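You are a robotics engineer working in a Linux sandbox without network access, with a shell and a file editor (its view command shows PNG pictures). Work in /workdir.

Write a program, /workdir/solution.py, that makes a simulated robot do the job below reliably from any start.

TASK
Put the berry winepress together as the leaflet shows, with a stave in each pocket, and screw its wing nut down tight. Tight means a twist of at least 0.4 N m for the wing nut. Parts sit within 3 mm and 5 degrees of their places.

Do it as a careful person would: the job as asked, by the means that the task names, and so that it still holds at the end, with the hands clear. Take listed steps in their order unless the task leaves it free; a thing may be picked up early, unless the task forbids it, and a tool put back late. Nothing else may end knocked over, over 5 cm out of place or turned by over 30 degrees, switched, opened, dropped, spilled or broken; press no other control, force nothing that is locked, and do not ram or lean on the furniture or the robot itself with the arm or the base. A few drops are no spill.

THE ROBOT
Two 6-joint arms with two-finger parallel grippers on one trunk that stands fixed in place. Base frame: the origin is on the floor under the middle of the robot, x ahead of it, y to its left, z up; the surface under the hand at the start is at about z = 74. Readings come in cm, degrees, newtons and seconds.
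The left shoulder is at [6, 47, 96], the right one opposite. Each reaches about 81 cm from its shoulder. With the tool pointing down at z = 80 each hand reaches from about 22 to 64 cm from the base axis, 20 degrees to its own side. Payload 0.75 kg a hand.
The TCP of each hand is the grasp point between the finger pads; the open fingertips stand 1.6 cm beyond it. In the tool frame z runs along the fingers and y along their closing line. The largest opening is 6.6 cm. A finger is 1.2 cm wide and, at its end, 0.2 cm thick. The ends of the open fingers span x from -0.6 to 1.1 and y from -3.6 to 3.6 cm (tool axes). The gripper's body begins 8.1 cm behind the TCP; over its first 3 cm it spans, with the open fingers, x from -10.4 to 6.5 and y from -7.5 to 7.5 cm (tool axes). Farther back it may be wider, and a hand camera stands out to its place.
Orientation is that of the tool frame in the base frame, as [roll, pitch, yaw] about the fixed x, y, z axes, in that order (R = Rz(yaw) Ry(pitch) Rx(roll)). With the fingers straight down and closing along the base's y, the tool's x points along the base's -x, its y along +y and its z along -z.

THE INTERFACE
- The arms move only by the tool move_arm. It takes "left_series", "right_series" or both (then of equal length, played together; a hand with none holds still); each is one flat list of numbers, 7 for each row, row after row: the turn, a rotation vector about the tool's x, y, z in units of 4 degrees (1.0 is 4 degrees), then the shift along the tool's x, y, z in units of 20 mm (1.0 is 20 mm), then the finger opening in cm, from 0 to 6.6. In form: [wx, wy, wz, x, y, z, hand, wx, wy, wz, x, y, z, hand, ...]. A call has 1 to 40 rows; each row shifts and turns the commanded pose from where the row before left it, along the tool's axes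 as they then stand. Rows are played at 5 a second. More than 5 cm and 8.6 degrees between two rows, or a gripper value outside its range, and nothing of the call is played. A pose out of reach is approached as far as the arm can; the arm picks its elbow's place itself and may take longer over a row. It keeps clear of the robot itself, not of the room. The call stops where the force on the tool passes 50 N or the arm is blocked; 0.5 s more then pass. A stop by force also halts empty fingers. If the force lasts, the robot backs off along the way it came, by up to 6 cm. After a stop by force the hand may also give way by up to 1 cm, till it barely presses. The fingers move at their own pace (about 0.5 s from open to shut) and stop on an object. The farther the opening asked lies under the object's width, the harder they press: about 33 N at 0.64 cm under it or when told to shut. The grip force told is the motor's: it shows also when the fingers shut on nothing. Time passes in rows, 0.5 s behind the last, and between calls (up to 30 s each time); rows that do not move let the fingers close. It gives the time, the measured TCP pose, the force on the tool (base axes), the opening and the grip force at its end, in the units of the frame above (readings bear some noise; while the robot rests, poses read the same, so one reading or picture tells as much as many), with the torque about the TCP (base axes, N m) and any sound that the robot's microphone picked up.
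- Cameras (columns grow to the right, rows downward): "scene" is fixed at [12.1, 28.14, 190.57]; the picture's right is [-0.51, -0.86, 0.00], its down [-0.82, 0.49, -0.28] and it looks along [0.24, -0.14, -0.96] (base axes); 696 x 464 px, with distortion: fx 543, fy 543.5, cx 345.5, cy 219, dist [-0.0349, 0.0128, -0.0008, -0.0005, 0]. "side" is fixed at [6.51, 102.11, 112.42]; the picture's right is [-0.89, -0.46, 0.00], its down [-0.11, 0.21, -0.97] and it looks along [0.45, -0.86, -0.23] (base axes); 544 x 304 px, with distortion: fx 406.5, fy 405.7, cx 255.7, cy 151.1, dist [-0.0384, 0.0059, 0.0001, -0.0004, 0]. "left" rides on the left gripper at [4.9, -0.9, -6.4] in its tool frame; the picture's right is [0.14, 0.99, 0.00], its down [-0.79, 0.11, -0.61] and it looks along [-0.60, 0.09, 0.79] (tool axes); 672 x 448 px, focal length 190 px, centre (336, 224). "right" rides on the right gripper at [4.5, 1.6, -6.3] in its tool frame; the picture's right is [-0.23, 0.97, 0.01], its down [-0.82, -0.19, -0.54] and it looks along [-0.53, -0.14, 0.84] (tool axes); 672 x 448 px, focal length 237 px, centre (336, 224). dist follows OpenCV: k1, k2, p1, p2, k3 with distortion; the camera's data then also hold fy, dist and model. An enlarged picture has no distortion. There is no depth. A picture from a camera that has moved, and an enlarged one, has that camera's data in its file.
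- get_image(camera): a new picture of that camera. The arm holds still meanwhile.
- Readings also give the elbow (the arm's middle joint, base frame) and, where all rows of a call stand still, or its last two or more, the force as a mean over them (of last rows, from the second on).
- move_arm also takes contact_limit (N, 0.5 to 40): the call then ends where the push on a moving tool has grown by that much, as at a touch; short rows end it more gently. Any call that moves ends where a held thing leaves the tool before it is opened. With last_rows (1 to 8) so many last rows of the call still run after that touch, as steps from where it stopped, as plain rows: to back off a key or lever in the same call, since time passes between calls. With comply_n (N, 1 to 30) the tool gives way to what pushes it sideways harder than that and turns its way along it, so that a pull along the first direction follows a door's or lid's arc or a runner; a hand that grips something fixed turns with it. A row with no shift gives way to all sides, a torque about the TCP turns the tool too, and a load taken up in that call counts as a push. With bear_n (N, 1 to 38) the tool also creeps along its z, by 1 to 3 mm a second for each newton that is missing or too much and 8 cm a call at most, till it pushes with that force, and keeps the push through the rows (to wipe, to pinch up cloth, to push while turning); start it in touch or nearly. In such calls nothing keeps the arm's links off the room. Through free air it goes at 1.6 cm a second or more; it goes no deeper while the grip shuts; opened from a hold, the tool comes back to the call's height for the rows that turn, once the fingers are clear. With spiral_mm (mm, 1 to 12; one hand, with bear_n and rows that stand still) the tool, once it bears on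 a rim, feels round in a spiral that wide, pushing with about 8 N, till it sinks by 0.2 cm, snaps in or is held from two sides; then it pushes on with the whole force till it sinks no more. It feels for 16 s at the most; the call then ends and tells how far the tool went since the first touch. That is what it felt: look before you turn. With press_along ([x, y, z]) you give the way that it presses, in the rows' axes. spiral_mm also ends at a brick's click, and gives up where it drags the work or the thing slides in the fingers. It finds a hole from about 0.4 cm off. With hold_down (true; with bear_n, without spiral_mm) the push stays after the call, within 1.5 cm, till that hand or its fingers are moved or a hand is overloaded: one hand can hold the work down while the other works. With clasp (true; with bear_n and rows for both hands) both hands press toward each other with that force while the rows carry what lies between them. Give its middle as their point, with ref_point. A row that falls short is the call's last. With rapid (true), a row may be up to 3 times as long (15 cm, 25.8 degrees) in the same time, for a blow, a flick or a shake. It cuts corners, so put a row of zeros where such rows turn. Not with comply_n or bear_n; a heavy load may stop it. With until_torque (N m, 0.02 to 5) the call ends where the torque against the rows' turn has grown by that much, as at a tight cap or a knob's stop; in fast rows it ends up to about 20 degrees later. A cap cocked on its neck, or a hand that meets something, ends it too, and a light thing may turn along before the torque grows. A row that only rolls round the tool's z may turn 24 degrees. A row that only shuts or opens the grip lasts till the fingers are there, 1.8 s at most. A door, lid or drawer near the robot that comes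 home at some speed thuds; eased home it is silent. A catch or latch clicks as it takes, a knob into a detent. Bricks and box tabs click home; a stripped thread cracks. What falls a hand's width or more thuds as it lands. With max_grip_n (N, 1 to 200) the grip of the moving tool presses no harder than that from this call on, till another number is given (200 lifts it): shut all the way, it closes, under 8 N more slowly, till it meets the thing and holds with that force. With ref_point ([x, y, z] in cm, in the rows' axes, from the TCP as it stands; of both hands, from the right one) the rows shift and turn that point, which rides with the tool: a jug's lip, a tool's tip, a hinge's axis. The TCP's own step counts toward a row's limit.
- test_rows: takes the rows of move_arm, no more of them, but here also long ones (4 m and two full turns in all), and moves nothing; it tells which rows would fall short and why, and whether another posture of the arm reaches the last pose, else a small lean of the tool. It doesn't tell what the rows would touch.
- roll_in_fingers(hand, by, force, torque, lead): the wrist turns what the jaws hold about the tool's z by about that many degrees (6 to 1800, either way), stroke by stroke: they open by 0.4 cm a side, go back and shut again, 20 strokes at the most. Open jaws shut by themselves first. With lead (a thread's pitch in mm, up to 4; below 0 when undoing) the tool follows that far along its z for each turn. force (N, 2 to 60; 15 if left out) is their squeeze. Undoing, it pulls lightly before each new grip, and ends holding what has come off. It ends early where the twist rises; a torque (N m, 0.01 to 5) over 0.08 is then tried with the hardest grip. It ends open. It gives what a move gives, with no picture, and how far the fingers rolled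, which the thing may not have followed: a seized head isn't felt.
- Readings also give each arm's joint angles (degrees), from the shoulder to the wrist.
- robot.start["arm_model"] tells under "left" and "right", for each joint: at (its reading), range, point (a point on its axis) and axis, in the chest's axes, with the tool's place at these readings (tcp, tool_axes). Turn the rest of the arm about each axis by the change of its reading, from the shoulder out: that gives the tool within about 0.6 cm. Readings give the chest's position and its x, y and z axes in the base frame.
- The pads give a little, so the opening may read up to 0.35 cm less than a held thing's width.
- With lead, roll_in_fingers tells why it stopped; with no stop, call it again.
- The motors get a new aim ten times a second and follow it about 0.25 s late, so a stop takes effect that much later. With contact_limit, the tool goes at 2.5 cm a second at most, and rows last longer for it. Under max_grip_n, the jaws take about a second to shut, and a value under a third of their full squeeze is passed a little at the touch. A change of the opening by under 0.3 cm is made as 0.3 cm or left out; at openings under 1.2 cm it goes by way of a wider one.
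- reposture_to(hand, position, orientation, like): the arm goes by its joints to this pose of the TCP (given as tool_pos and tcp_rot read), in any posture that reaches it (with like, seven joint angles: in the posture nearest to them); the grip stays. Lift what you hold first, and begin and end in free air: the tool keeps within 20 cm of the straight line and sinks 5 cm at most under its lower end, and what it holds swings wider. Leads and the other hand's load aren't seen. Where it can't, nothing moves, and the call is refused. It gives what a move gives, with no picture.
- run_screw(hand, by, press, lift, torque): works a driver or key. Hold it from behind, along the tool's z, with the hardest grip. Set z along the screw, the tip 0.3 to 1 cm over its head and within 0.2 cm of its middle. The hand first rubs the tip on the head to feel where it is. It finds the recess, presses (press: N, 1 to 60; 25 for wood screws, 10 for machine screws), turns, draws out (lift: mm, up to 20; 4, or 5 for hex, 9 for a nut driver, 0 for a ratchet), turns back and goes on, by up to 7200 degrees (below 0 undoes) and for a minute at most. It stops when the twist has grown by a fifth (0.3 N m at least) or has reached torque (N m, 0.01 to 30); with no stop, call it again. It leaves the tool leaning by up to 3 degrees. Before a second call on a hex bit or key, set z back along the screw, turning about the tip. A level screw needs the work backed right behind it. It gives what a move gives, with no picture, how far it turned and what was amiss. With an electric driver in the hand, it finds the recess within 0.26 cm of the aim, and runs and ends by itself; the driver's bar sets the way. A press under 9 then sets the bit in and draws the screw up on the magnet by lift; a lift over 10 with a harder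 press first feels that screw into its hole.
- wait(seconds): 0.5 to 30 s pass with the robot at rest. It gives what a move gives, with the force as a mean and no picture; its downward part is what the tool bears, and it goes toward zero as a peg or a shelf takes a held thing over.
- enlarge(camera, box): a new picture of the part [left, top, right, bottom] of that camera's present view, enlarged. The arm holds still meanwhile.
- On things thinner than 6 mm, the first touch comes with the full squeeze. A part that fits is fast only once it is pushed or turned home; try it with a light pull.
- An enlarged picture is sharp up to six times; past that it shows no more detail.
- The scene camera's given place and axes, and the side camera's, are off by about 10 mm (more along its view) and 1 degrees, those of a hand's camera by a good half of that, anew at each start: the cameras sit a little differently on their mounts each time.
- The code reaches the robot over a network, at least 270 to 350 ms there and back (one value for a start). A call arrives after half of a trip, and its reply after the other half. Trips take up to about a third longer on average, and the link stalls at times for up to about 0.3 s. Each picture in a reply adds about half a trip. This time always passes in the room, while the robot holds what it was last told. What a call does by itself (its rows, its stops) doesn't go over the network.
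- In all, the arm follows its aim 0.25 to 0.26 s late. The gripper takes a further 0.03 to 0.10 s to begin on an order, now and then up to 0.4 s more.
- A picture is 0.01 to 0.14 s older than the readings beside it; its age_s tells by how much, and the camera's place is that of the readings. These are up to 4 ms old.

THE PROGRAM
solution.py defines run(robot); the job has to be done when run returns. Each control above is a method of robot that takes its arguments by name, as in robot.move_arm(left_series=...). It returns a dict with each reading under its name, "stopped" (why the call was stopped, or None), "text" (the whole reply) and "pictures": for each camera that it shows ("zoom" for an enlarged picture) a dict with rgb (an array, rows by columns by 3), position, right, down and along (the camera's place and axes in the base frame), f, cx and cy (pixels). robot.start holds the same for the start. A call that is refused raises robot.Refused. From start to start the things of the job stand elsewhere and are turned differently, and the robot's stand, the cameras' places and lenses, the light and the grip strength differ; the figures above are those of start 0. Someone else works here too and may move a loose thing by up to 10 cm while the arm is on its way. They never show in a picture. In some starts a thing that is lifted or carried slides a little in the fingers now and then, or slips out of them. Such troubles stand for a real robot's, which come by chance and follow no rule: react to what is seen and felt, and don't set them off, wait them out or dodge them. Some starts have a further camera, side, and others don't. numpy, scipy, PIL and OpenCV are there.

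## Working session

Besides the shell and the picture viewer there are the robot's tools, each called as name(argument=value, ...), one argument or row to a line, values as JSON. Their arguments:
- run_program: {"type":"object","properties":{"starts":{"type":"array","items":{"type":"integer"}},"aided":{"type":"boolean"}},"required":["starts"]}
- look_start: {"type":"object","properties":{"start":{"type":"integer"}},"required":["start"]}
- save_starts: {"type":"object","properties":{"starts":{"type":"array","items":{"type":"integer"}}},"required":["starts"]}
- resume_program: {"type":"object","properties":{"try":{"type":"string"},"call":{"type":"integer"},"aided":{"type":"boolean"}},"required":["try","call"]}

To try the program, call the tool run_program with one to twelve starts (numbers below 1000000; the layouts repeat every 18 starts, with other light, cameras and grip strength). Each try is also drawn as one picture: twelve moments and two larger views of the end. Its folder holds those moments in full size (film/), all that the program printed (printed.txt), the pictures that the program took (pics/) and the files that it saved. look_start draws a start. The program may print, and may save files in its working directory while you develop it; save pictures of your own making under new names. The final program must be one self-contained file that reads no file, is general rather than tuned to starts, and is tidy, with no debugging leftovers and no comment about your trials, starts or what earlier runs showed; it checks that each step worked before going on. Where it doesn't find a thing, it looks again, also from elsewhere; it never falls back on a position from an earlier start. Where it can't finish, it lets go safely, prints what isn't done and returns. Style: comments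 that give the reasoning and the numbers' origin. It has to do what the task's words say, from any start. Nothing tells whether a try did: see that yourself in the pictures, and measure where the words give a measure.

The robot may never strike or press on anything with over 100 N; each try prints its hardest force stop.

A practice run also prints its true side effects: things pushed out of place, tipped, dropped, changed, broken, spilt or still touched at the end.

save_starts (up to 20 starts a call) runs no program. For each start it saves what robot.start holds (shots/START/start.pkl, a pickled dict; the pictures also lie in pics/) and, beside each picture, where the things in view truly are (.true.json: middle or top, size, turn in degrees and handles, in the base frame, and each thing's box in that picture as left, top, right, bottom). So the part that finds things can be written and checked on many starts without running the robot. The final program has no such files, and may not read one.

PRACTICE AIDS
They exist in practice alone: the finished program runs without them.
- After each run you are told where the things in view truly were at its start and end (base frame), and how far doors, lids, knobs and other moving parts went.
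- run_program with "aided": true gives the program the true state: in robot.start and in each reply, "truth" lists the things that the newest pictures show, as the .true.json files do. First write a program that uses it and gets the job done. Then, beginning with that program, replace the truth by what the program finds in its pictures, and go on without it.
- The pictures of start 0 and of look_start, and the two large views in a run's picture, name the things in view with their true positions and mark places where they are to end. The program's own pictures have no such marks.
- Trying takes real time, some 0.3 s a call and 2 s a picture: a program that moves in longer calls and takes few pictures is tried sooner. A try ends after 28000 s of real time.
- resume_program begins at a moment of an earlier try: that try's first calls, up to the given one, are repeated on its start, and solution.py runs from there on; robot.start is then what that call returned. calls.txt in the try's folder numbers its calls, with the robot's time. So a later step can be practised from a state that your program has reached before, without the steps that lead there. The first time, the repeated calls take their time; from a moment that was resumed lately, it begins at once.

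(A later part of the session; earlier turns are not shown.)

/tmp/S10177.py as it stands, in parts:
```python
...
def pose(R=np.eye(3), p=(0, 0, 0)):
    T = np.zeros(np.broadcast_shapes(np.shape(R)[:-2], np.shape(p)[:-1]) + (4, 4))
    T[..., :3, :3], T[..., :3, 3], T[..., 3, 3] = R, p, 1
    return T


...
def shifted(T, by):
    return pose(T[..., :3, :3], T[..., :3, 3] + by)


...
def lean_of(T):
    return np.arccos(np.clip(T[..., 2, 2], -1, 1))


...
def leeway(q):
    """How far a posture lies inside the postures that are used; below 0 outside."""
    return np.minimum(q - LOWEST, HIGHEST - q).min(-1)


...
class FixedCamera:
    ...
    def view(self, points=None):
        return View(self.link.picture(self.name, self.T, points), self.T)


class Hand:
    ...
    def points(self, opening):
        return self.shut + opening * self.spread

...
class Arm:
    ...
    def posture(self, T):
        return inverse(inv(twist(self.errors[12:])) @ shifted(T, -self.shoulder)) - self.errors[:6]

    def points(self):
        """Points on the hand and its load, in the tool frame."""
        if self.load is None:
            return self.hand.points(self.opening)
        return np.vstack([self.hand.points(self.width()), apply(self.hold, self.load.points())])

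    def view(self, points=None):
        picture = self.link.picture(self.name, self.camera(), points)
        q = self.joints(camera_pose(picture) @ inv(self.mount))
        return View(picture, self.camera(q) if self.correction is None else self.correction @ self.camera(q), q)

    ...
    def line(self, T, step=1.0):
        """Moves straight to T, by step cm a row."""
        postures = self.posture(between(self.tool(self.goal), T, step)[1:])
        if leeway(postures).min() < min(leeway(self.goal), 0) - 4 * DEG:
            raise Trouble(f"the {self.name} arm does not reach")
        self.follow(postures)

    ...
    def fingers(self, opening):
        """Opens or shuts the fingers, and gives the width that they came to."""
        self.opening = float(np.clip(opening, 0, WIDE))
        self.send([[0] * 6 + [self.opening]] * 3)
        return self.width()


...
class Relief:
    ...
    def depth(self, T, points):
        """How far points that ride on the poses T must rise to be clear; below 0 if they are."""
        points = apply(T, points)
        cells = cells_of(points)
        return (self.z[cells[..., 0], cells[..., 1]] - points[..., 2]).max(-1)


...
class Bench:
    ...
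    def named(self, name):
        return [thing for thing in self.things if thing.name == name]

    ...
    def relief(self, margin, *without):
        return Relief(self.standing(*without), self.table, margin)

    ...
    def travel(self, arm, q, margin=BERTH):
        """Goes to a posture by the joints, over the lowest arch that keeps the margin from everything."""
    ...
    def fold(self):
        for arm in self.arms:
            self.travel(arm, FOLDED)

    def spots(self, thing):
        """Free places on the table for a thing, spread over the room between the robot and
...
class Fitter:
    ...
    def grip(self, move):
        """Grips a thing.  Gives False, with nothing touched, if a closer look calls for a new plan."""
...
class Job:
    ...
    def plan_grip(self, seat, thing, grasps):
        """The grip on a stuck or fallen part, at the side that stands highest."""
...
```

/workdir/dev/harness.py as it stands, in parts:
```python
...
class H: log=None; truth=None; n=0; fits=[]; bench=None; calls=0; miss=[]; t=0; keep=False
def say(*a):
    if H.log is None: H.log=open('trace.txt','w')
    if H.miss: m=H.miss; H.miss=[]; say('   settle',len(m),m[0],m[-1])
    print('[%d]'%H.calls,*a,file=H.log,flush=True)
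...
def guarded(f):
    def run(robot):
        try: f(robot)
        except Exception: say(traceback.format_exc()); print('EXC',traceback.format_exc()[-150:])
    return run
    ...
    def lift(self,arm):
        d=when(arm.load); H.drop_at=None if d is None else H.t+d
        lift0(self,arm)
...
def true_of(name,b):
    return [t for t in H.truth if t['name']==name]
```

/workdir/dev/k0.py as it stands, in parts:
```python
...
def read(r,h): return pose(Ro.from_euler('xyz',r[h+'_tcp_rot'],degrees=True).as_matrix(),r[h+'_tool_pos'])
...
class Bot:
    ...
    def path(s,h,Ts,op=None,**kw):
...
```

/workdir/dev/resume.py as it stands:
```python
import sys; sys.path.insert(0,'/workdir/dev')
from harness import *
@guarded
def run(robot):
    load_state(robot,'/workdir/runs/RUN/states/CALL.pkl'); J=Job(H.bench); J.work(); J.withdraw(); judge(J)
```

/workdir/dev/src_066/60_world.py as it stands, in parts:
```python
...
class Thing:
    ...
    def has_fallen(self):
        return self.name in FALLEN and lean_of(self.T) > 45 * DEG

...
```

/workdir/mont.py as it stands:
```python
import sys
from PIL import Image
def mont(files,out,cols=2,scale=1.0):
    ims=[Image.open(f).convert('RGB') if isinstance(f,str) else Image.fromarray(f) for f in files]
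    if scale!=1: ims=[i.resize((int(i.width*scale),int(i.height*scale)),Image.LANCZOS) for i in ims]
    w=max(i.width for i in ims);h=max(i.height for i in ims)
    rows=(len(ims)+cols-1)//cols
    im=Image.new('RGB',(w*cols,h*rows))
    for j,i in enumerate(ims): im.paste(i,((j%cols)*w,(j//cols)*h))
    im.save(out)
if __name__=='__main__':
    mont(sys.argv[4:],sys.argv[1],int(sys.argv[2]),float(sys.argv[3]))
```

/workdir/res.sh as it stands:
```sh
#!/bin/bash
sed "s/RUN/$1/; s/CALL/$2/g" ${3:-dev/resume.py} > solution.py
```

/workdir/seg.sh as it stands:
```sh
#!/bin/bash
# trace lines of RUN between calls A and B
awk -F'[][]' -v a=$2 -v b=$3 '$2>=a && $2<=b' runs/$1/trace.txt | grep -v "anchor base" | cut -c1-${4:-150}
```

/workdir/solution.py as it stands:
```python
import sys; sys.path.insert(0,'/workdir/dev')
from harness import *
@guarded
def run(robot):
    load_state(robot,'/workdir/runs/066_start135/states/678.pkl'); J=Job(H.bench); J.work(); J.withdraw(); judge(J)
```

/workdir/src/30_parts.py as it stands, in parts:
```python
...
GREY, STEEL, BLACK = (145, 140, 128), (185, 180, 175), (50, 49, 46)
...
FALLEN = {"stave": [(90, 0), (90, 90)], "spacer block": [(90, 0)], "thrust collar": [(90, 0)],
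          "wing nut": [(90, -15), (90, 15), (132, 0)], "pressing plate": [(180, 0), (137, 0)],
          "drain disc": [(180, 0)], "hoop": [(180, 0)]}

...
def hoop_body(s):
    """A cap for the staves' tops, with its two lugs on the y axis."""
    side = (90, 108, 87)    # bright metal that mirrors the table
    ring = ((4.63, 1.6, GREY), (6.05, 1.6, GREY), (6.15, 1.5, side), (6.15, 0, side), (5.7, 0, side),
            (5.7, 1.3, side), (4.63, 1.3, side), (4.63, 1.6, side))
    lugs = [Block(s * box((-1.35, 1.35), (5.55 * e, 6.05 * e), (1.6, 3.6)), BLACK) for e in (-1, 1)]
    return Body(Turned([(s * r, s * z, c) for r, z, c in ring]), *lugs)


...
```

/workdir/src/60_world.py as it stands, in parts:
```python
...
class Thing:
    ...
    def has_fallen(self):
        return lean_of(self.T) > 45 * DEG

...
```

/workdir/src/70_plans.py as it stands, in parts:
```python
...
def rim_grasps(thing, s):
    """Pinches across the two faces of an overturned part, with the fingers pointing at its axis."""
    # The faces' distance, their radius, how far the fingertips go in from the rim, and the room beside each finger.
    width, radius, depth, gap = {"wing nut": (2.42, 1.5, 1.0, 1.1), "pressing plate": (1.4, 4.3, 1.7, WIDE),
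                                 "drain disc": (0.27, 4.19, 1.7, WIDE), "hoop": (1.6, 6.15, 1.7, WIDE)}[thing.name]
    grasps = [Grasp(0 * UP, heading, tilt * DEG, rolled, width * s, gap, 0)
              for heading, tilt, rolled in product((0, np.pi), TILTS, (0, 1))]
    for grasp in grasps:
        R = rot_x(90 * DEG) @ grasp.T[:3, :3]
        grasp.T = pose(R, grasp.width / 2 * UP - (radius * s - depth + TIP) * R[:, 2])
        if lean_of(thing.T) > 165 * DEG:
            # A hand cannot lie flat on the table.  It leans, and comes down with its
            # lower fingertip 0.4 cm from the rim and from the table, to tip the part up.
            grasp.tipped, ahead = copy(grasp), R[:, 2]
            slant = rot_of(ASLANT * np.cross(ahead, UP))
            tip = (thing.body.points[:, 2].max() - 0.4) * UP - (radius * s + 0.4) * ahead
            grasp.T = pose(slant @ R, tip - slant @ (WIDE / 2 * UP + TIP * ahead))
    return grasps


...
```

```bash
cd /workdir && ./seg.sh 068_start135 678 800 | grep -E "0\.[4-9][0-9] [0-9]+ \[|PRESS|TROUBLE|PLAN" | head -20; ./res.sh 066_start132 452
```

```text
[699]   fit 26 examine wing nut 0.43 170 [ 67.86 -34.82  76.6 ] yaw 140.1 lean 90.1 sd [2.02 2.16 0.11]
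[705]   fit 36 examine wing nut 0.42 186 [ 67.94 -34.87  76.79] yaw 169.4 lean 90.1 sd [0.74 3.03 0.12]
[706]   fit 37 examine wing nut 0.72 149 [ 69.71 -37.84  77.31] yaw -5.1 lean 132.0 sd [0.59 0.92 0.62]
[706] PRESS wing nut inf left (0, 0, 0, 2.3, 0) [ 24.69 -24.85 -11.27]
[743]   fit 76 examine wing nut 0.95 149 [ 73.27 -36.8   76.67] yaw -78.2 lean 132.1 sd [0.33 0.45 1.15]
[743] PRESS wing nut inf left (0, 0, 0, 2.3, 0) [ 29.52 -24.48 -11.27]
[743] TROUBLE the wing nut is out of reach
[746] PRESS wing nut inf left (0, 0, 0, 2.3, 0) [ 29.52 -24.48 -11.27]
[746] TROUBLE the wing nut is out of reach
[748] PRESS wing nut inf left (0, 0, 0, 2.3, 0) [ 29.52 -24.48 -11.27]
[748] TROUBLE the wing nut is out of reach
[750] PRESS wing nut inf left (0, 0, 0, 2.3, 0) [ 29.52 -24.48 -11.27]
[750] TROUBLE the wing nut is out of reach
[752] PRESS wing nut inf left (0, 0, 0, 2.3, 0) [ 29.52 -24.48 -11.27]
[752] TROUBLE the wing nut is out of reach
[754] PRESS wing nut inf left (0, 0, 0, 2.3, 0) [ 29.52 -24.48 -11.27]
[754] TROUBLE the wing nut is out of reach
[756] PRESS wing nut inf left (0, 0, 0, 2.3, 0) [ 29.52 -24.48 -11.27]
[756] TROUBLE the wing nut is out of reach
[758] PRESS wing nut inf left (0, 0, 0, 2.3, 0) [ 29.52 -24.48 -11.27]
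```

resume_program(
  try="066_start132",
  call=452,
  aided=true,
)

```text
start 132: the program ran to its end; ended at 1538 s after 223 calls; force stops 0; side effects: none; picture: runs/069_start132/film.png
truly, at the start (base frame, cm): stave middle [25.8, 46.9, 77.8], turned 105.0 degrees; stave middle [26.8, 43.1, 77.8], turned -76.0 degrees; stave middle [27.8, 39.3, 77.8], turned 105.0 degrees; stave middle [28.8, 35.5, 77.8], turned 103.0 degrees; stave middle [29.8, 31.7, 77.8], turned 102.0 degrees; stave middle [37.8, -0.8, 77.8], turned 45.0 degrees; stave middle [35.0, -3.6, 77.8], turned 45.0 degrees; stave middle [32.2, -6.4, 77.8], turned 45.0 degrees; stave middle [29.5, -9.2, 77.8], turned 45.0 degrees; stave middle [26.7, -12.0, 77.8], turned 42.0 degrees; drain disc middle [40.9, 57.3, 74.0], turned -84.0 degrees; pressing plate middle [57.6, -7.4, 74.9], turned 170.0 degrees; spacer block middle [29.1, -29.1, 74.4], turned -80.0 degrees; thrust collar middle [41.4, 4.3, 73.7], turned 166.0 degrees; hoop middle [46.8, 26.4, 74.9], turned 142.0 degrees; wing nut middle [56.8, 7.5, 74.8], turned -8.0 degrees
truly, at the end (base frame, cm): stave middle [47.6, 13.3, 80.4], turned -110.0 degrees; stave middle [40.2, 19.0, 80.4], turned -146.0 degrees; stave middle [47.7, 16.3, 80.4], turned -74.0 degrees; stave middle [38.4, 16.5, 80.4], turned 70.0 degrees; stave middle [43.2, 19.8, 80.4], turned -2.0 degrees; stave middle [40.0, 11.0, 80.4], turned 142.0 degrees; stave middle [45.8, 10.8, 80.4], turned -146.0 degrees; stave middle [42.9, 10.0, 80.4], turned 178.0 degrees; stave middle [38.3, 13.5, 80.4], turned 106.0 degrees; stave middle [46.0, 18.7, 80.4], turned -38.0 degrees; drain disc middle [43.0, 15.0, 79.5], turned 105.0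 degrees; pressing plate middle [57.6, -7.4, 74.9], turned 170.0 degrees; spacer block middle [29.1, -29.1, 74.4], turned -80.0 degrees; thrust collar middle [41.4, 4.3, 73.7], turned 166.0 degrees; hoop middle [45.9, 34.2, 74.9], turned 89.0 degrees; wing nut middle [56.8, 7.5, 74.8], turned -8.0 degrees
A step did not work: the fingers missed the hoop.
A step did not work: the hoop was no longer in its place.
A step did not work: the hoop was no longer in its place.
A step did not work: the hoop was no longer in its place.
A step did not work: the hoop was no longer in its place.
A step did not work: the hoop was no longer in its place.
A step did not work: the hoop was no longer in its place.
A step did not work: the hoop was no longer in its place.
```

```bash
cd /workdir; ./seg.sh 069_start132 452 580 | grep -E "0\.[3-9][0-9] [0-9]+ \[|PRESS|TROUBLE|PLAN" | grep -v stave | head -40
```

```text
[458]   fit 2 perched hoop 0.33 424 [43.77 15.42 82.86] yaw 90.5 lean 27.4 sd [0.13 0.23 0.53]
[459]   fit 3 examine hoop 0.75 428 [45.68 35.04 74.08] yaw 42.6 lean 0.1 sd [0.04 0.04 0.21]
[496] PLAN hoop 0 1.0 left (0, 12, 0, 0.5, 0) 
[498]   fit 32 take hoop 0.32 428 [45.46 35.08 73.19] yaw -137.3 lean 0.0 sd [0.04 0.05 0.06]
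[498]   fit 33 perched hoop 0.46 415 [45.48 35.03 73.56] yaw -140.0 lean 1.9 sd [0.05 0.06 0.07]
[505] TROUBLE the fingers missed the hoop
[508] PLAN hoop 0 1.1 left (180, 24, 0, 0.5, 0) 
[510]   fit 35 perched hoop 0.35 426 [45.76 34.77 75.18] yaw 43.4 lean 1.2 sd [0.04 0.05 0.05]
[515]   fit 36 examine hoop 0.76 432 [45.81 34.85 74.09] yaw 50.0 lean 0.0 sd [0.04 0.04 0.21]
[526] TROUBLE the hoop was no longer in its place
[528] PLAN hoop 0 1.2 left (180, 33, 0, 0.5, 0) 
[534]   fit 56 perched hoop 0.30 402 [45.83 34.91 75.28] yaw 53.7 lean 0.7 sd [0.06 0.05 0.05]
[539]   fit 57 examine hoop 0.77 432 [45.81 34.85 74.1 ] yaw 49.8 lean 0.0 sd [0.04 0.04 0.21]
[550] TROUBLE the hoop was no longer in its place
[552] PLAN hoop 0 1.2 left (180, 12, 0, 0.5, 0) 
[558]   fit 76 perched hoop 0.38 438 [45.74 34.83 75.07] yaw -129.0 lean 0.7 sd [0.04 0.05 0.05]
[563]   fit 77 examine hoop 0.75 432 [45.81 34.85 74.09] yaw 49.4 lean 0.1 sd [0.04 0.04 0.2 ]
[566]   fit 82 examine hoop 0.42 24 [77.01 39.89 72.56] yaw 18.0 lean 0.0 sd [1.18 0.46 3.82]
[566]   fit 83 perched hoop 0.53 24 [76.71 39.59 73.85] yaw 18.2 lean 19.6 sd [0.26 0.52 0.96]
[574] TROUBLE the hoop was no longer in its place
[576] PLAN hoop 0 1.3 left (0, 24, 0, 0.5, 0) 
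```

```bash
cd /workdir && python mont.py /tmp/m.png 2 1 runs/069_start132/fits/003.jpg runs/069_start132/fits/032.jpg; grep calibrated runs/066_start132/trace.txt
```

```text
[62] calibrated [43.17 15.56 73.14] yaw -0.9 scale 0.9845 left 0.87 n 24
```

View /tmp/m.png

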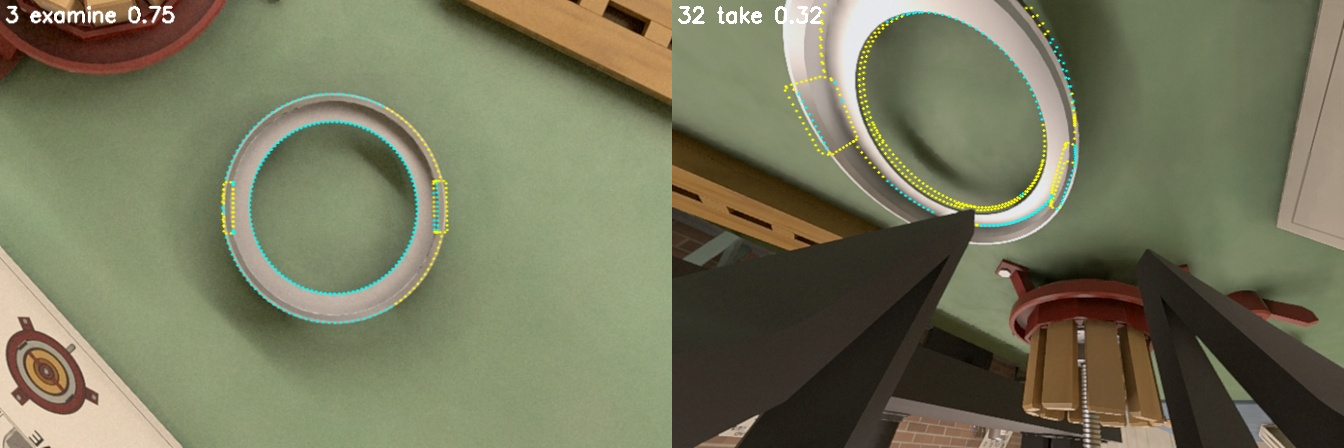

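```bash
cd /workdir && ./seg.sh 069_start132 452 496 | grep -v stave | head -40; cat src/45_search.py
```

```text
[453] state saved at t 0
[458]   fit 1 examine hoop 0.29 333 [43.81 15.47 81.5 ] yaw 91.6 lean 0.0 sd [0.09 0.06 0.46]
[458]   fit 2 perched hoop 0.33 424 [43.77 15.42 82.86] yaw 90.5 lean 27.4 sd [0.13 0.23 0.53]
[459]   fit 3 examine hoop 0.75 428 [45.68 35.04 74.08] yaw 42.6 lean 0.1 sd [0.04 0.04 0.21]
[460]   fit 4 examine hoop 0.08 471 [53.49 42.36 72.32] yaw 172.7 lean 0.0 sd [0.07 0.1  1.  ]
[460]   fit 5 perched hoop 0.06 470 [53.56 42.39 71.1 ] yaw 172.9 lean 1.2 sd [0.1  0.11 0.69]
[461]   fit 6 examine hoop 0.08 386 [49.83 25.87 74.27] yaw 18.2 lean 0.0 sd [0.08 0.06 0.88]
[461]   fit 7 perched hoop 0.10 408 [49.07 25.62 75.6 ] yaw 20.5 lean 2.1 sd [0.11 0.1  0.64]
[462]   fit 8 examine hoop 0.08 498 [ 27.86 -29.86  74.09] yaw 135.2 lean 0.0 sd [0.22 0.46 0.88]
[462]   fit 9 perched hoop 0.13 434 [ 27.98 -27.14  74.84] yaw 131.6 lean 19.8 sd [0.37 0.49 0.54]
[463]   fit 10 examine hoop 0.09 422 [35.17 39.06 73.91] yaw 65.7 lean 0.0 sd [0.08 0.12 0.85]
[463]   fit 11 perched hoop 0.12 475 [36.31 37.73 75.11] yaw 66.7 lean 14.9 sd [0.1  0.28 0.65]
[464]   fit 12 examine hoop 0.06 487 [ 29.63 -20.01  72.69] yaw -179.3 lean 0.0 sd [0.21 0.47 0.98]
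[464]   fit 13 perched hoop 0.07 487 [ 29.88 -19.71  74.24] yaw -175.6 lean 13.3 sd [0.35 0.33 0.72]
[465]   fit 14 examine hoop 0.06 345 [ 31.96 -53.55  77.07] yaw -47.0 lean 180.0 sd [0.89 0.07 1.19]
[466]   fit 15 examine hoop 0.05 372 [ 48.3  -53.53  77.03] yaw 177.2 lean 180.0 sd [0.13 0.81 1.14]
[467]   fit 16 examine hoop 0.04 291 [52.67 72.86 76.92] yaw -103.1 lean 180.0 sd [0.37 0.5  1.5 ]
[468]   fit 17 examine hoop 0.00 330 [ 48.02 -29.48  76.6 ] yaw -132.4 lean 180.0 sd [0.64 0.36 1.32]
[469]   fit 18 examine hoop 0.05 370 [ 91.35 -44.63  76.31] yaw 144.7 lean 180.0 sd [0.32 0.98 1.4 ]
[470]   fit 19 examine hoop 0.00 328 [ 53.75 -28.23  76.71] yaw 86.6 lean 180.0 sd [0.58 0.34 1.26]
[496] state saved at t 1066.1
[496] PLAN hoop 0 1.0 left (0, 12, 0, 0.5, 0) 
# --------------------------------------------------------------------------
# Search: a picture is laid flat on the table and compared with drawings of
# the wanted part.
# --------------------------------------------------------------------------

AREA = np.array([[16.0, -72.0], [92.0, 72.0]])     # from the robot's stand to beyond the arms' reach


def widened(mask, cells):
    return cv2.dilate(mask.astype(np.uint8), np.ones((2 * cells + 1, 2 * cells + 1))) > 0


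class Chart:
    """A view resampled on the table's plane, white-balanced on the table's green."""

    STEP = 0.3      # cm; about a pixel of the scene camera

    def __init__(self, view, table, known=()):
        self.eye = view.T[:3, 3]
        x, y = np.meshgrid(*(np.arange(a, b, self.STEP) for a, b in AREA.T), indexing="ij")
        self.places = np.stack([x, y, table + 0 * x], -1)
        pixels = view.project(self.places)
        rgb, shown = view.sample(view.rgb, pixels).astype(np.float32), view.shows(pixels, 0)
        greenness = (rgb[shown] @ [-0.6, 1, -0.4]) / (rgb[shown].sum(1) + 60)
        rgb *= GREEN / np.median(rgb[shown][greenness >= np.quantile(greenness, 0.6)], axis=0)
        rgb[~shown] = GREEN
        self.rgb, self.looks = rgb, self.features(rgb)
        self.bare = shown & (self.looks[..., 0] < 0.25)
        # The table top is the hull of the green areas over 3 cm wide; its legs are less than half as bright.
        lit = cv2.morphologyEx(np.uint8(self.bare & (rgb[..., 1] > 0.55 * GREEN[1])), cv2.MORPH_OPEN, np.ones((11, 11)))
        top = cv2.fillConvexPoly(np.zeros(x.shape), cv2.convexHull(cv2.findNonZero(lit)), 1) > 0
        # All beyond it and the known things are painted over with table, so that they neither
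        # look like a part nor spoil its likeness.
        covered = np.isfinite(cast(known, self.eye, self.places.reshape(-1, 3) - self.eye)[0]).reshape(x.shape)
        covered = widened(covered, 2)
        self.looks[covered | ~top] = 0
        self.top = top & (self.bare | covered)      # where there is table with nothing unknown on it

    @staticmethod
    def features(rgb):
        """Whether a colour is other than the table's (0 to 0.5), and how its hue differs.
        Shadows darken the table, so of brightness only a rise counts.  Shadows
        and grain stay under 0.1, and the dullest parts reach 0.2."""
        looks = np.log((rgb + 10) / (np.array(GREEN) + 10)) @ OPPONENT.T
        looks[..., 0] = 0.5 * np.clip(looks[..., 0], 0, 0.3)
        looks = np.tanh(1.5 * looks)
        looks[..., 0] = np.clip(4 * (norm(looks) - 0.1), 0, 0.5)
        return cv2.GaussianBlur(looks.astype(np.float32), (0, 0), 0.8)

    def candidates(self, body, rests, count):
        """The likeliest poses of a body that lies in one of the given poses, shifted over the table."""
        n = int((body.radius + 3) / self.STEP)
        offsets = np.pad(np.mgrid[-n:n + 1, -n:n + 1].reshape(2, -1).T * self.STEP, ((0, 0), (0, 1)))
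        padded = np.pad(self.looks, ((n, n), (n, n), (0, 0)), mode="edge")
        misfit = np.zeros((len(rests),) + self.looks.shape[:2])
        size = int((self.eye[2] - self.places[0, 0, 2]) / 3 / self.STEP)    # within 20 degrees, one drawing serves
        for i, j, k in product(range(0, misfit.shape[1], size), range(0, misfit.shape[2], size), range(len(rests))):
            middle = self.places[i:i + size, j:j + size].mean((0, 1))
            distance, colours = cast([(body, shifted(rests[k], middle))], self.eye, middle + offsets - self.eye)
            drawing = self.features(colours.reshape(2 * n + 1, -1, 3))
            # The part and 1 cm of table round it are compared; farther out there may be neighbours.
            mask = widened(np.isfinite(distance).reshape(2 * n + 1, -1), 3).astype(np.uint8)
            patch = padded[i:i + size + 2 * n, j:j + size + 2 * n]
            misfit[k, i:i + size, j:j + size] = (
                cv2.matchTemplate(patch, drawing, cv2.TM_SQDIFF, mask=mask) / (drawing ** 2).sum())
        best, poses = misfit.min(0), []
        while len(poses) < count and best.min() < 0.95:      # bare table misfits by 1
            at = np.unravel_index(best.argmin(), best.shape)
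            poses.append(shifted(rests[misfit[:, at[0], at[1]].argmin()], self.places[at]))
            trace("candidate", best.min())
            best[norm(self.places - self.places[at]) < np.clip(body.radius, 2.5, 10)] = 1
        return poses

    def leaflet(self):
        """The leaflet's pose: its front edge is where a long white strip lies behind bare table."""
        white = (self.rgb > 1.35 * np.array(GREEN)).all(-1)
        offsets = np.moveaxis(np.mgrid[-90:91, -90:91], 0, -1) * self.STEP
        yaws, scores = np.arange(-45, 46, 2) * DEG, []
        for yaw in yaws:
            x, y = np.moveaxis(offsets @ rot_z(yaw)[:2, :2], -1, 0)
            card = (np.abs(x - 1.5) < 1.5) & (np.abs(y) < 21)
            ends = (np.abs(x - 1.5) < 1.5) & (np.abs(y) < 25) & ~card
            front = (np.abs(x + 1.5) < 1.5) & (np.abs(y) < 21)
            shares = [cv2.filter2D(where.astype(np.float32), -1, zone / zone.sum(), borderType=cv2.BORDER_CONSTANT)
                      for where, zone in ((white, card), (self.bare, front), (~white, ends))]
            scores.append(shares[0] * shares[1] * (0.8 + 0.2 * shares[2]))
        k, i, j = np.unravel_index(np.argmax(scores), np.shape(scores))
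        trace("leaflet", np.max(scores))
        return pose(rot_z(yaws[k]), self.places[i, j]) if np.max(scores) > 0.35 else None
```

```bash
cd /workdir && python - <<'EOF'
p='src/30_parts.py'; t=open(p).read()
t=t.replace("""(6.15, 1.5, side), (6.15, 0, side), (5.7, 0, side),
            (5.7, 1.3, side),""","""(6.15, 1.5, side), (6.15, 0, GREY), (5.7, 0, side),
            (5.7, 1.3, GREY),""")
open(p,'w').write(t)
EOF
grep -n "5.7, 1.3" src/30_parts.py; ./res.sh 066_start132 452
```

```text
98:            (5.7, 1.3, GREY), (4.63, 1.3, side), (4.63, 1.6, side))
```

resume_program(
  try="066_start132",
  call=452,
  aided=true,
)

```text
start 132: the program ran to its end; ended at 1613 s after 260 calls; force stops 0; side effects: none; picture: runs/070_start132/film.png
truly, at the start (base frame, cm): stave middle [25.8, 46.9, 77.8], turned 105.0 degrees; stave middle [26.8, 43.1, 77.8], turned -76.0 degrees; stave middle [27.8, 39.3, 77.8], turned 105.0 degrees; stave middle [28.8, 35.5, 77.8], turned 103.0 degrees; stave middle [29.8, 31.7, 77.8], turned 102.0 degrees; stave middle [37.8, -0.8, 77.8], turned 45.0 degrees; stave middle [35.0, -3.6, 77.8], turned 45.0 degrees; stave middle [32.2, -6.4, 77.8], turned 45.0 degrees; stave middle [29.5, -9.2, 77.8], turned 45.0 degrees; stave middle [26.7, -12.0, 77.8], turned 42.0 degrees; drain disc middle [40.9, 57.3, 74.0], turned -84.0 degrees; pressing plate middle [57.6, -7.4, 74.9], turned 170.0 degrees; spacer block middle [29.1, -29.1, 74.4], turned -80.0 degrees; thrust collar middle [41.4, 4.3, 73.7], turned 166.0 degrees; hoop middle [46.8, 26.4, 74.9], turned 142.0 degrees; wing nut middle [56.8, 7.5, 74.8], turned -8.0 degrees
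truly, at the end (base frame, cm): 
A step did not work: the fingers missed the hoop.
A step did not work: no hand can bring the hoop to its place.
A step did not work: the fingers missed the hoop.
A step did not work: no hand can bring the hoop to its place.
A step did not work: the hoop is not seen where it should be.
A step did not work: the fingers missed the hoop.
A step did not work: no hand can bring the hoop to its place.
A step did not work: the hoop is not seen where it should be.
```

```bash
cd /workdir && ./seg.sh 070_start132 452 720 | grep -E "0\.[4-9][0-9] [0-9]+ \[|PRESS|TROUBLE|PLAN|gripped|slid" | grep -v stave | head -50
```

```text
[459]   fit 3 examine hoop 0.76 429 [45.68 35.04 74.07] yaw 35.5 lean 0.0 sd [0.04 0.04 0.21]
[465]   fit 14 examine hoop 0.86 447 [45.69 35.04 76.71] yaw 56.4 lean 179.8 sd [0.04 0.04 0.15]
[519] PRESS hoop 2.1 left (180, 24, 0, 1.6, 0) [ 3.31 24.58 -6.39]
[521]   fit 59 take hoop 0.76 511 [45.64 34.98 76.61] yaw -123.8 lean 179.9 sd [0.04 0.05 0.04]
[529]   gripped 0.0 1.58 [-0.68 -2.84  4.95]
[530] TROUBLE the fingers missed the hoop
[533] PRESS hoop inf left (0, 0, 0, 1.6, 0) [ 0.22 21.7  -1.65]
[533] TROUBLE no hand can bring the hoop to its place
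[541]   fit 62 examine hoop 0.75 441 [45.42 33.41 73.99] yaw 52.6 lean 0.0 sd [0.04 0.04 0.21]
[545]   fit 69 examine hoop 0.42 24 [77.01 40.02 72.57] yaw 42.1 lean 0.0 sd [1.09 0.64 3.82]
[545]   fit 70 perched hoop 0.47 27 [77.41 40.55 71.33] yaw 41.4 lean 0.9 sd [0.44 0.37 0.96]
[547]   fit 73 examine hoop 0.89 445 [45.41 33.4  76.64] yaw -98.7 lean 179.8 sd [0.04 0.04 0.15]
[547] PRESS hoop 2.3 left (180, 12, 0, 1.6, 0) [ 3.46 22.84 -6.39]
[553]   fit 75 take hoop 0.83 526 [45.35 33.35 76.61] yaw -84.6 lean 179.9 sd [0.04 0.04 0.04]
[560]   gripped 0.0 1.58 [-0.73 -2.81  5.01]
[561] TROUBLE the fingers missed the hoop
[564] PRESS hoop inf left (0, 0, 0, 1.6, 0) [ 1.1  20.23 -1.36]
[564] TROUBLE no hand can bring the hoop to its place
[572]   fit 78 examine hoop 0.76 441 [45.06 31.79 74.  ] yaw 77.3 lean 0.0 sd [0.04 0.04 0.21]
[572]   fit 79 perched hoop 0.78 454 [44.9  31.81 75.02] yaw 79.1 lean 8.8 sd [0.05 0.06 0.22]
[578]   fit 89 examine hoop 0.90 446 [45.05 31.77 76.62] yaw -8.8 lean 179.8 sd [0.04 0.04 0.15]
[578] PRESS hoop 2.7 left (0, 41, 0, 1.6, 0) [ 3.81 20.94 -6.39]
[584]   fit 91 take hoop 0.54 512 [44.97 31.7  76.61] yaw -81.0 lean 179.9 sd [0.04 0.04 0.04]
[584]   fit 92 perched hoop 0.55 510 [44.98 31.69 76.59] yaw -58.8 lean 179.5 sd [0.04 0.04 0.05]
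[591]   gripped 1.46 1.58 [-1.51 -2.53  4.46]
[595] TROUBLE the hoop is not seen where it should be
[606]   fit 96 examine hoop 0.74 423 [43.75 29.81 73.93] yaw 100.9 lean 0.1 sd [0.04 0.04 0.21]
[606]   fit 97 perched hoop 0.77 453 [43.58 29.76 75.  ] yaw 101.4 lean 10.0 sd [0.05 0.06 0.24]
[612]   fit 107 examine hoop 0.88 429 [43.76 29.81 76.65] yaw 73.4 lean 179.8 sd [0.04 0.04 0.16]
[650] PRESS hoop 2.3 left (180, 33, 0, 1.6, 0) [ 1.07 19.39 -6.39]
[652]   fit 125 take hoop 0.69 498 [43.7  29.76 76.6 ] yaw -118.7 lean 180.0 sd [0.04 0.05 0.04]
[658]   gripped 0.0 1.58 [-0.32 -2.89  4.75]
[659] TROUBLE the fingers missed the hoop
[662] PRESS hoop inf left (0, 0, 0, 1.6, 0) [-2.52 16.   -2.04]
[662] TROUBLE no hand can bring the hoop to its place
[670]   fit 128 examine hoop 0.73 441 [45.89 29.47 73.9 ] yaw 137.3 lean 0.0 sd [0.04 0.04 0.2 ]
[670]   fit 129 perched hoop 0.78 453 [45.77 29.36 74.6 ] yaw 137.7 lean 8.0 sd [0.05 0.06 0.23]
[674]   fit 137 perched hoop 0.45 64 [43.85 17.18 74.58] yaw 81.6 lean 17.7 sd [0.15 0.37 0.96]
[675]   fit 138 examine hoop 0.50 30 [77.05 40.94 72.63] yaw 126.2 lean 0.0 sd [0.44 1.13 3.77]
[675]   fit 139 perched hoop 0.55 40 [76.7  41.03 74.04] yaw 126.8 lean 17.1 sd [0.51 0.31 0.93]
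[676]   fit 140 examine hoop 0.88 434 [45.88 29.47 76.65] yaw 48.2 lean 179.9 sd [0.04 0.04 0.15]
[676] PRESS hoop 3.0 left (180, 41, 0, 1.6, 0) [ 1.76 19.08 -6.39]
[682]   fit 142 take hoop 0.58 499 [45.87 29.44 76.6 ] yaw -170.6 lean 179.9 sd [0.04 0.04 0.04]
[682]   fit 143 perched hoop 0.59 499 [45.87 29.42 76.58] yaw -170.4 lean 179.7 sd [0.04 0.05 0.05]
[694]   gripped 1.32 1.58 [ 0.41 -2.7   4.46]
[699]   slid [ 0.09  0.06  0.16 -1.62 15.88  0.67] 0.31 [0.07 0.05 0.05]
[702] TROUBLE the hoop is not seen where it should be
```

View /workdir/runs/070_start132/film.png

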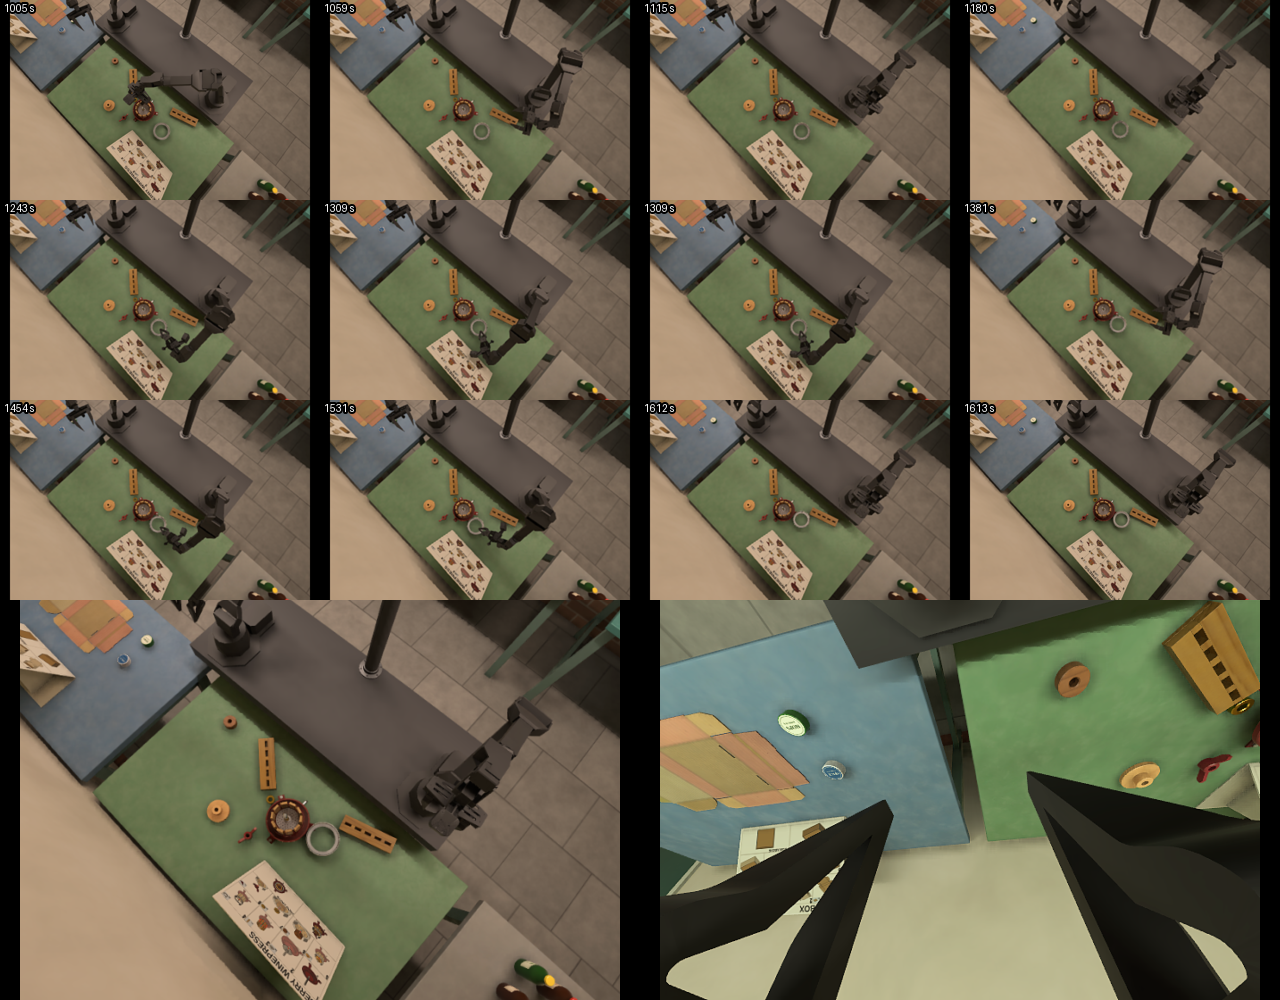

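```bash
cd /workdir && python - <<'EOF'
p='src/30_parts.py'; t=open(p).read()
t=t.replace("""(6.15, 1.5, side), (6.15, 0, GREY), (5.7, 0, side),
            (5.7, 1.3, GREY),""","""(6.15, 1.5, side), (6.15, 0, side), (5.7, 0, side),
            (5.7, 1.3, side),""")
t=t.replace('''"drain disc": [(180, 0)], "hoop": [(180, 0)]}''','''"drain disc": [(180, 0)]}''')
open(p,'w').write(t)
p='src/70_plans.py'; t=open(p).read()
t=t.replace(''', "hoop": (1.6, 6.15, 1.7, WIDE)}''','}')
open(p,'w').write(t)
p='src/60_world.py'; t=open(p).read()
t=t.replace('return lean_of(self.T) > 45 * DEG','return self.name in FALLEN and lean_of(self.T) > 45 * DEG')
open(p,'w').write(t)
EOF
for r in 137 140 142; do echo $r; grep -E -A6 "INJECT hoop" runs/066_start$r/trace.txt | grep -E "INJECT|TRUE|state"; done
```

```text
137
[526] INJECT hoop [-2.46 -1.83  2.38]
[527]   TRUE [(array([-2.5, -0.8, 10.4]), 42)]
[529] state saved at t 1136.0
140
[481] INJECT hoop [-2.71  0.84  1.84]
[482]   TRUE [(array([-3.4,  0.4, 11.3]), 41)]
[484] state saved at t 1103.3
142
[494] INJECT hoop [-3.  -1.   2.4]
[495]   TRUE [(array([-2.4, -0.6, 10.8]), 22)]
[497] state saved at t 1168.4
```

```bash
cd /workdir && ls runs | tail -4 && grep -n "hoop" src/70_plans.py | head -5; grep -n -A3 "^FALLEN" src/30_parts.py; ./res.sh 066_start142 497; cat solution.py
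```

```text
067_start136
068_start135
069_start132
070_start132
47:        "hoop": [((0, 5.8, 1.9), [0, 180], 0.5, 0.7, 0)]       # by a lug, or by the ring
109:        turned = thing.name == "hoop" and abs(wrap(yaw_of(T), np.pi)) > 3.5 * DEG
20:FALLEN = {"stave": [(90, 0), (90, 90)], "spacer block": [(90, 0)], "thrust collar": [(90, 0)],
21-          "wing nut": [(90, -15), (90, 15), (132, 0)], "pressing plate": [(180, 0), (137, 0)],
22-          "drain disc": [(180, 0)]}
23-
import sys; sys.path.insert(0,'/workdir/dev')
from harness import *
@guarded
def run(robot):
    load_state(robot,'/workdir/runs/066_start142/states/497.pkl'); J=Job(H.bench); J.work(); J.withdraw(); judge(J)
```

resume_program(
  try="066_start142",
  call=497,
  aided=true,
)

```text
start 142: the program ran to its end; ended at 2057 s after 464 calls; force stops 0; side effects: none; picture: runs/071_start142/film.png
truly, at the start (base frame, cm): stave middle [48.4, 26.5, 78.9], turned 100.0 degrees; stave middle [49.0, 22.9, 78.9], turned 97.0 degrees; stave middle [49.7, 19.2, 78.9], turned 100.0 degrees; stave middle [50.4, 15.6, 78.9], turned 100.0 degrees; stave middle [51.0, 11.9, 78.9], turned 100.0 degrees; stave middle [36.1, -10.6, 78.9], turned 80.0 degrees; stave middle [35.5, -14.2, 78.9], turned 80.0 degrees; stave middle [34.8, -17.9, 78.9], turned 80.0 degrees; stave middle [34.1, -21.6, 78.9], turned 80.0 degrees; stave middle [33.5, -25.2, 78.9], turned -103.0 degrees; drain disc middle [50.2, 42.2, 75.3], turned 151.0 degrees; pressing plate middle [64.2, 37.4, 76.1], turned 44.0 degrees; spacer block middle [37.0, 8.0, 75.6], turned -93.0 degrees; thrust collar middle [23.7, -20.3, 75.0], turned -168.0 degrees; hoop middle [46.1, -28.2, 76.1], turned 33.0 degrees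; wing nut middle [38.8, -42.2, 76.0], turned -21.0 degrees
truly, at the end (base frame, cm): stave middle [48.9, -1.8, 81.3], turned 95.0 degrees; stave middle [57.0, 1.6, 81.3], turned 131.0 degrees; stave middle [54.5, 3.1, 81.3], turned 168.0 degrees; stave middle [58.1, -1.0, 81.3], turned 95.0 degrees; stave middle [49.9, -4.4, 81.3], turned 131.0 degrees; stave middle [52.3, -5.8, 81.3], turned -13.0 degrees; stave middle [51.6, 2.8, 81.3], turned 23.0 degrees; stave middle [55.3, -5.7, 81.3], turned -157.0 degrees; stave middle [49.4, 1.0, 81.3], turned -121.0 degrees; stave middle [57.4, -3.8, 81.3], turned 58.0 degrees; drain disc middle [53.4, -1.5, 80.5], turned -126.0 degrees; pressing plate middle [53.4, -1.4, 83.0], turned 37.0 degrees; spacer block middle [53.5, -1.4, 85.9], turned -24.0 degrees; thrust collar middle [53.5, -1.3, 87.6], turned 51.0 degrees; hoop middle [53.4, -1.4, 85.5], turned 113.0 degrees; wing nut middle [53.4, -1.4, 89.8], turned 122.0 degrees
```

```bash
cd /workdir; cp dev/final_062.py solution.py; ./seg.sh 071_start142 497 640 | grep -E "0\.[4-9][0-9] [0-9]+ \[|PRESS|TROUBLE|PLAN|gripped|tumbled|sits" | grep -v stave | head -30; tail -1 runs/071_start142/trace.txt
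```

```text
[503]   fit 1 examine hoop 0.46 385 [52.37 -2.41 83.47] yaw 17.3 lean 0.1 sd [0.09 0.1  0.37]
[503]   fit 2 perched hoop 0.87 420 [52.63 -2.38 83.25] yaw 22.5 lean 22.9 sd [0.09 0.09 0.29]
[503] PLAN hoop 0 15.8 right (225, 12, 0, 1.4, 2) [ 49.6 -36.9  74.6]
[509]   fit 4 take hoop 0.41 294 [52.3  -1.63 83.28] yaw -157.1 lean 22.9 sd [0.05 0.08 0.07]
[509]   fit 5 perched hoop 0.81 307 [52.38 -2.33 83.89] yaw -157.4 lean 22.8 sd [0.04 0.05 0.06]
[509] PLAN hoop 0 17.6 right (0, 24, 0, 0.5, 0) [33.1 -1.2 74.6]
[514]   fit 7 take hoop 0.74 353 [52.43 -2.3  83.9 ] yaw 22.4 lean 22.8 sd [0.04 0.04 0.05]
[521]   gripped 0.51 0.46 [-0.04  0.   -0.08]
[527]   fit 8 look hoop 0.62 688 [32.93 -1.58 78.22] yaw 150.7 lean 1.3 sd [0.03 0.04 0.03]
[534]   fit 9 look hoop 0.61 690 [33.06 -1.33 75.14] yaw 149.8 lean 0.7 sd [0.03 0.04 0.03]
[541]   fit 10 look hoop 0.71 682 [33.19 -1.1  74.5 ] yaw 149.5 lean 0.2 sd [0.03 0.04 0.03]
[546]   fit 11 look hoop 0.78 833 [33.16 -1.07 74.52] yaw 149.7 lean 0.3 sd [0.03 0.04 0.03]
[546]   sits [ 0.01 -0.14 -0.08  0.1   0.25 -0.33]
[578]   sits [ 0.02  0.04 -0.18 -1.7  -0.25 -0.51]
[578] PLAN hoop 0 2.9 right (0, 41, 0, 0.5, 0) 
[580]   fit 25 take hoop 0.83 352 [33.16 -1.05 74.45] yaw 149.6 lean 0.2 sd [0.04 0.04 0.04]
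[584]   gripped 0.51 0.46 [ 0.01  0.06 -0.06]
[590]   fit 26 look hoop 0.49 645 [53.87 -1.43 91.3 ] yaw 23.1 lean 1.0 sd [0.03 0.04 0.03]
[593]   fit 27 look hoop 0.49 643 [53.76 -1.64 91.51] yaw 23.0 lean 0.3 sd [0.03 0.04 0.03]
[603]   fit 28 look hoop 0.62 621 [53.75 -1.77 85.4 ] yaw 22.5 lean 0.2 sd [0.03 0.04 0.03]
[609]   fit 29 look hoop 0.65 636 [53.93 -1.7  84.13] yaw 23.2 lean 1.2 sd [0.03 0.04 0.03]
[615]   fit 30 look hoop 0.70 782 [53.86 -1.68 84.14] yaw 23.3 lean 1.2 sd [0.03 0.04 0.03]
[615]   sits [ 0.05 -0.01  0.18 -1.17  0.14  0.34]
[615] PRESS hoop -0.8 right (180, 33, 0, 0.5, 0) [ 0.09 -5.34  3.04]
[619]   fit 31 look hoop 0.70 777 [53.89 -1.72 84.16] yaw -156.7 lean 1.3 sd [0.03 0.04 0.03]
[619]   sits [-0.01  0.05  0.01  0.13 -0.2   0.09]
[623]   gripped 0.51 0.46 [ 0.03  0.05 -0.1 ]
[635]   fit 32 look hoop 0.70 706 [53.83 -1.7  83.96] yaw -157.1 lean 0.3 sd [0.03 0.04 0.03]
[635]   sits [-0.01  0.01 -0.    0.3  -0.1   0.03]
[635] PLAN pressing plate 0 3.4 left (0, 41, 0, 3.3, 0) 
[961] END t 2055.9 [] 16 [-0.42  0.29 -0.15] []
```

```bash
cd /workdir && cat > dev/fliptest.py <<'EOF'
import sys; sys.path.insert(0,'/workdir/dev')
from harness import *
import harness
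rng=np.random.default_rng()
todo=["drain disc","pressing plate"]
adv0=Job.advance
def advance(self,name):
    if name not in todo: return adv0(self,name)
    b=self.bench; th=b.named(name)[0]
    gs=[copy(g) for g in self.grasps[name]]
    for g in gs: g.cost=-g.tag[1]/5-6*g.tag[2]
    mv=self.plan_grip(self.seats[name][0],th,gs)
    if not self.fitter.grip(mv): return
    todo.remove(name); arm=mv.arm; self.fitter.lift(arm)
    R=Rotation.random(6000,random_state=1).as_matrix(); R=R[R[:,2,2]<np.cos(135*DEG)]
    rel=b.relief(1.0); pts=arm.points()[::3]; best=None
    for sp in b.spots(th):
        T=pose(R,sp.T[:3,3])@inv(arm.hold); h=rel.depth(T,pts)+1.2; T=shifted(T,h[:,None]*UP)
        c=h+np.where((leeway(arm.posture(T))>4*DEG)&(leeway(arm.posture(shifted(T,8*UP)))>4*DEG),0,99)+5*R[:,2,2]
        k=c.argmin()
        if best is None or c[k]<best[0]: best=(c[k],T[k],h[k],np.arccos(R[k,2,2])/DEG)
    b.travel(arm,arm.posture(shifted(best[1],8*UP))); arm.line(best[1])
    arm.load=None; arm.fingers(WIDE); arm.line(shifted(best[1],8*UP)); th.T=None
    b.fold(); b.scene.view()
    say('INJECT',name,'h %.1f lean %.0f'%best[2:],[(t['centre'],t['tilt']) for t in true_of(name,None)])
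Job.advance=advance
dv.print=lambda *a: None
run=guarded(dv.run)
EOF
cp dev/fliptest.py solution.py
```

```text
(no output)
```

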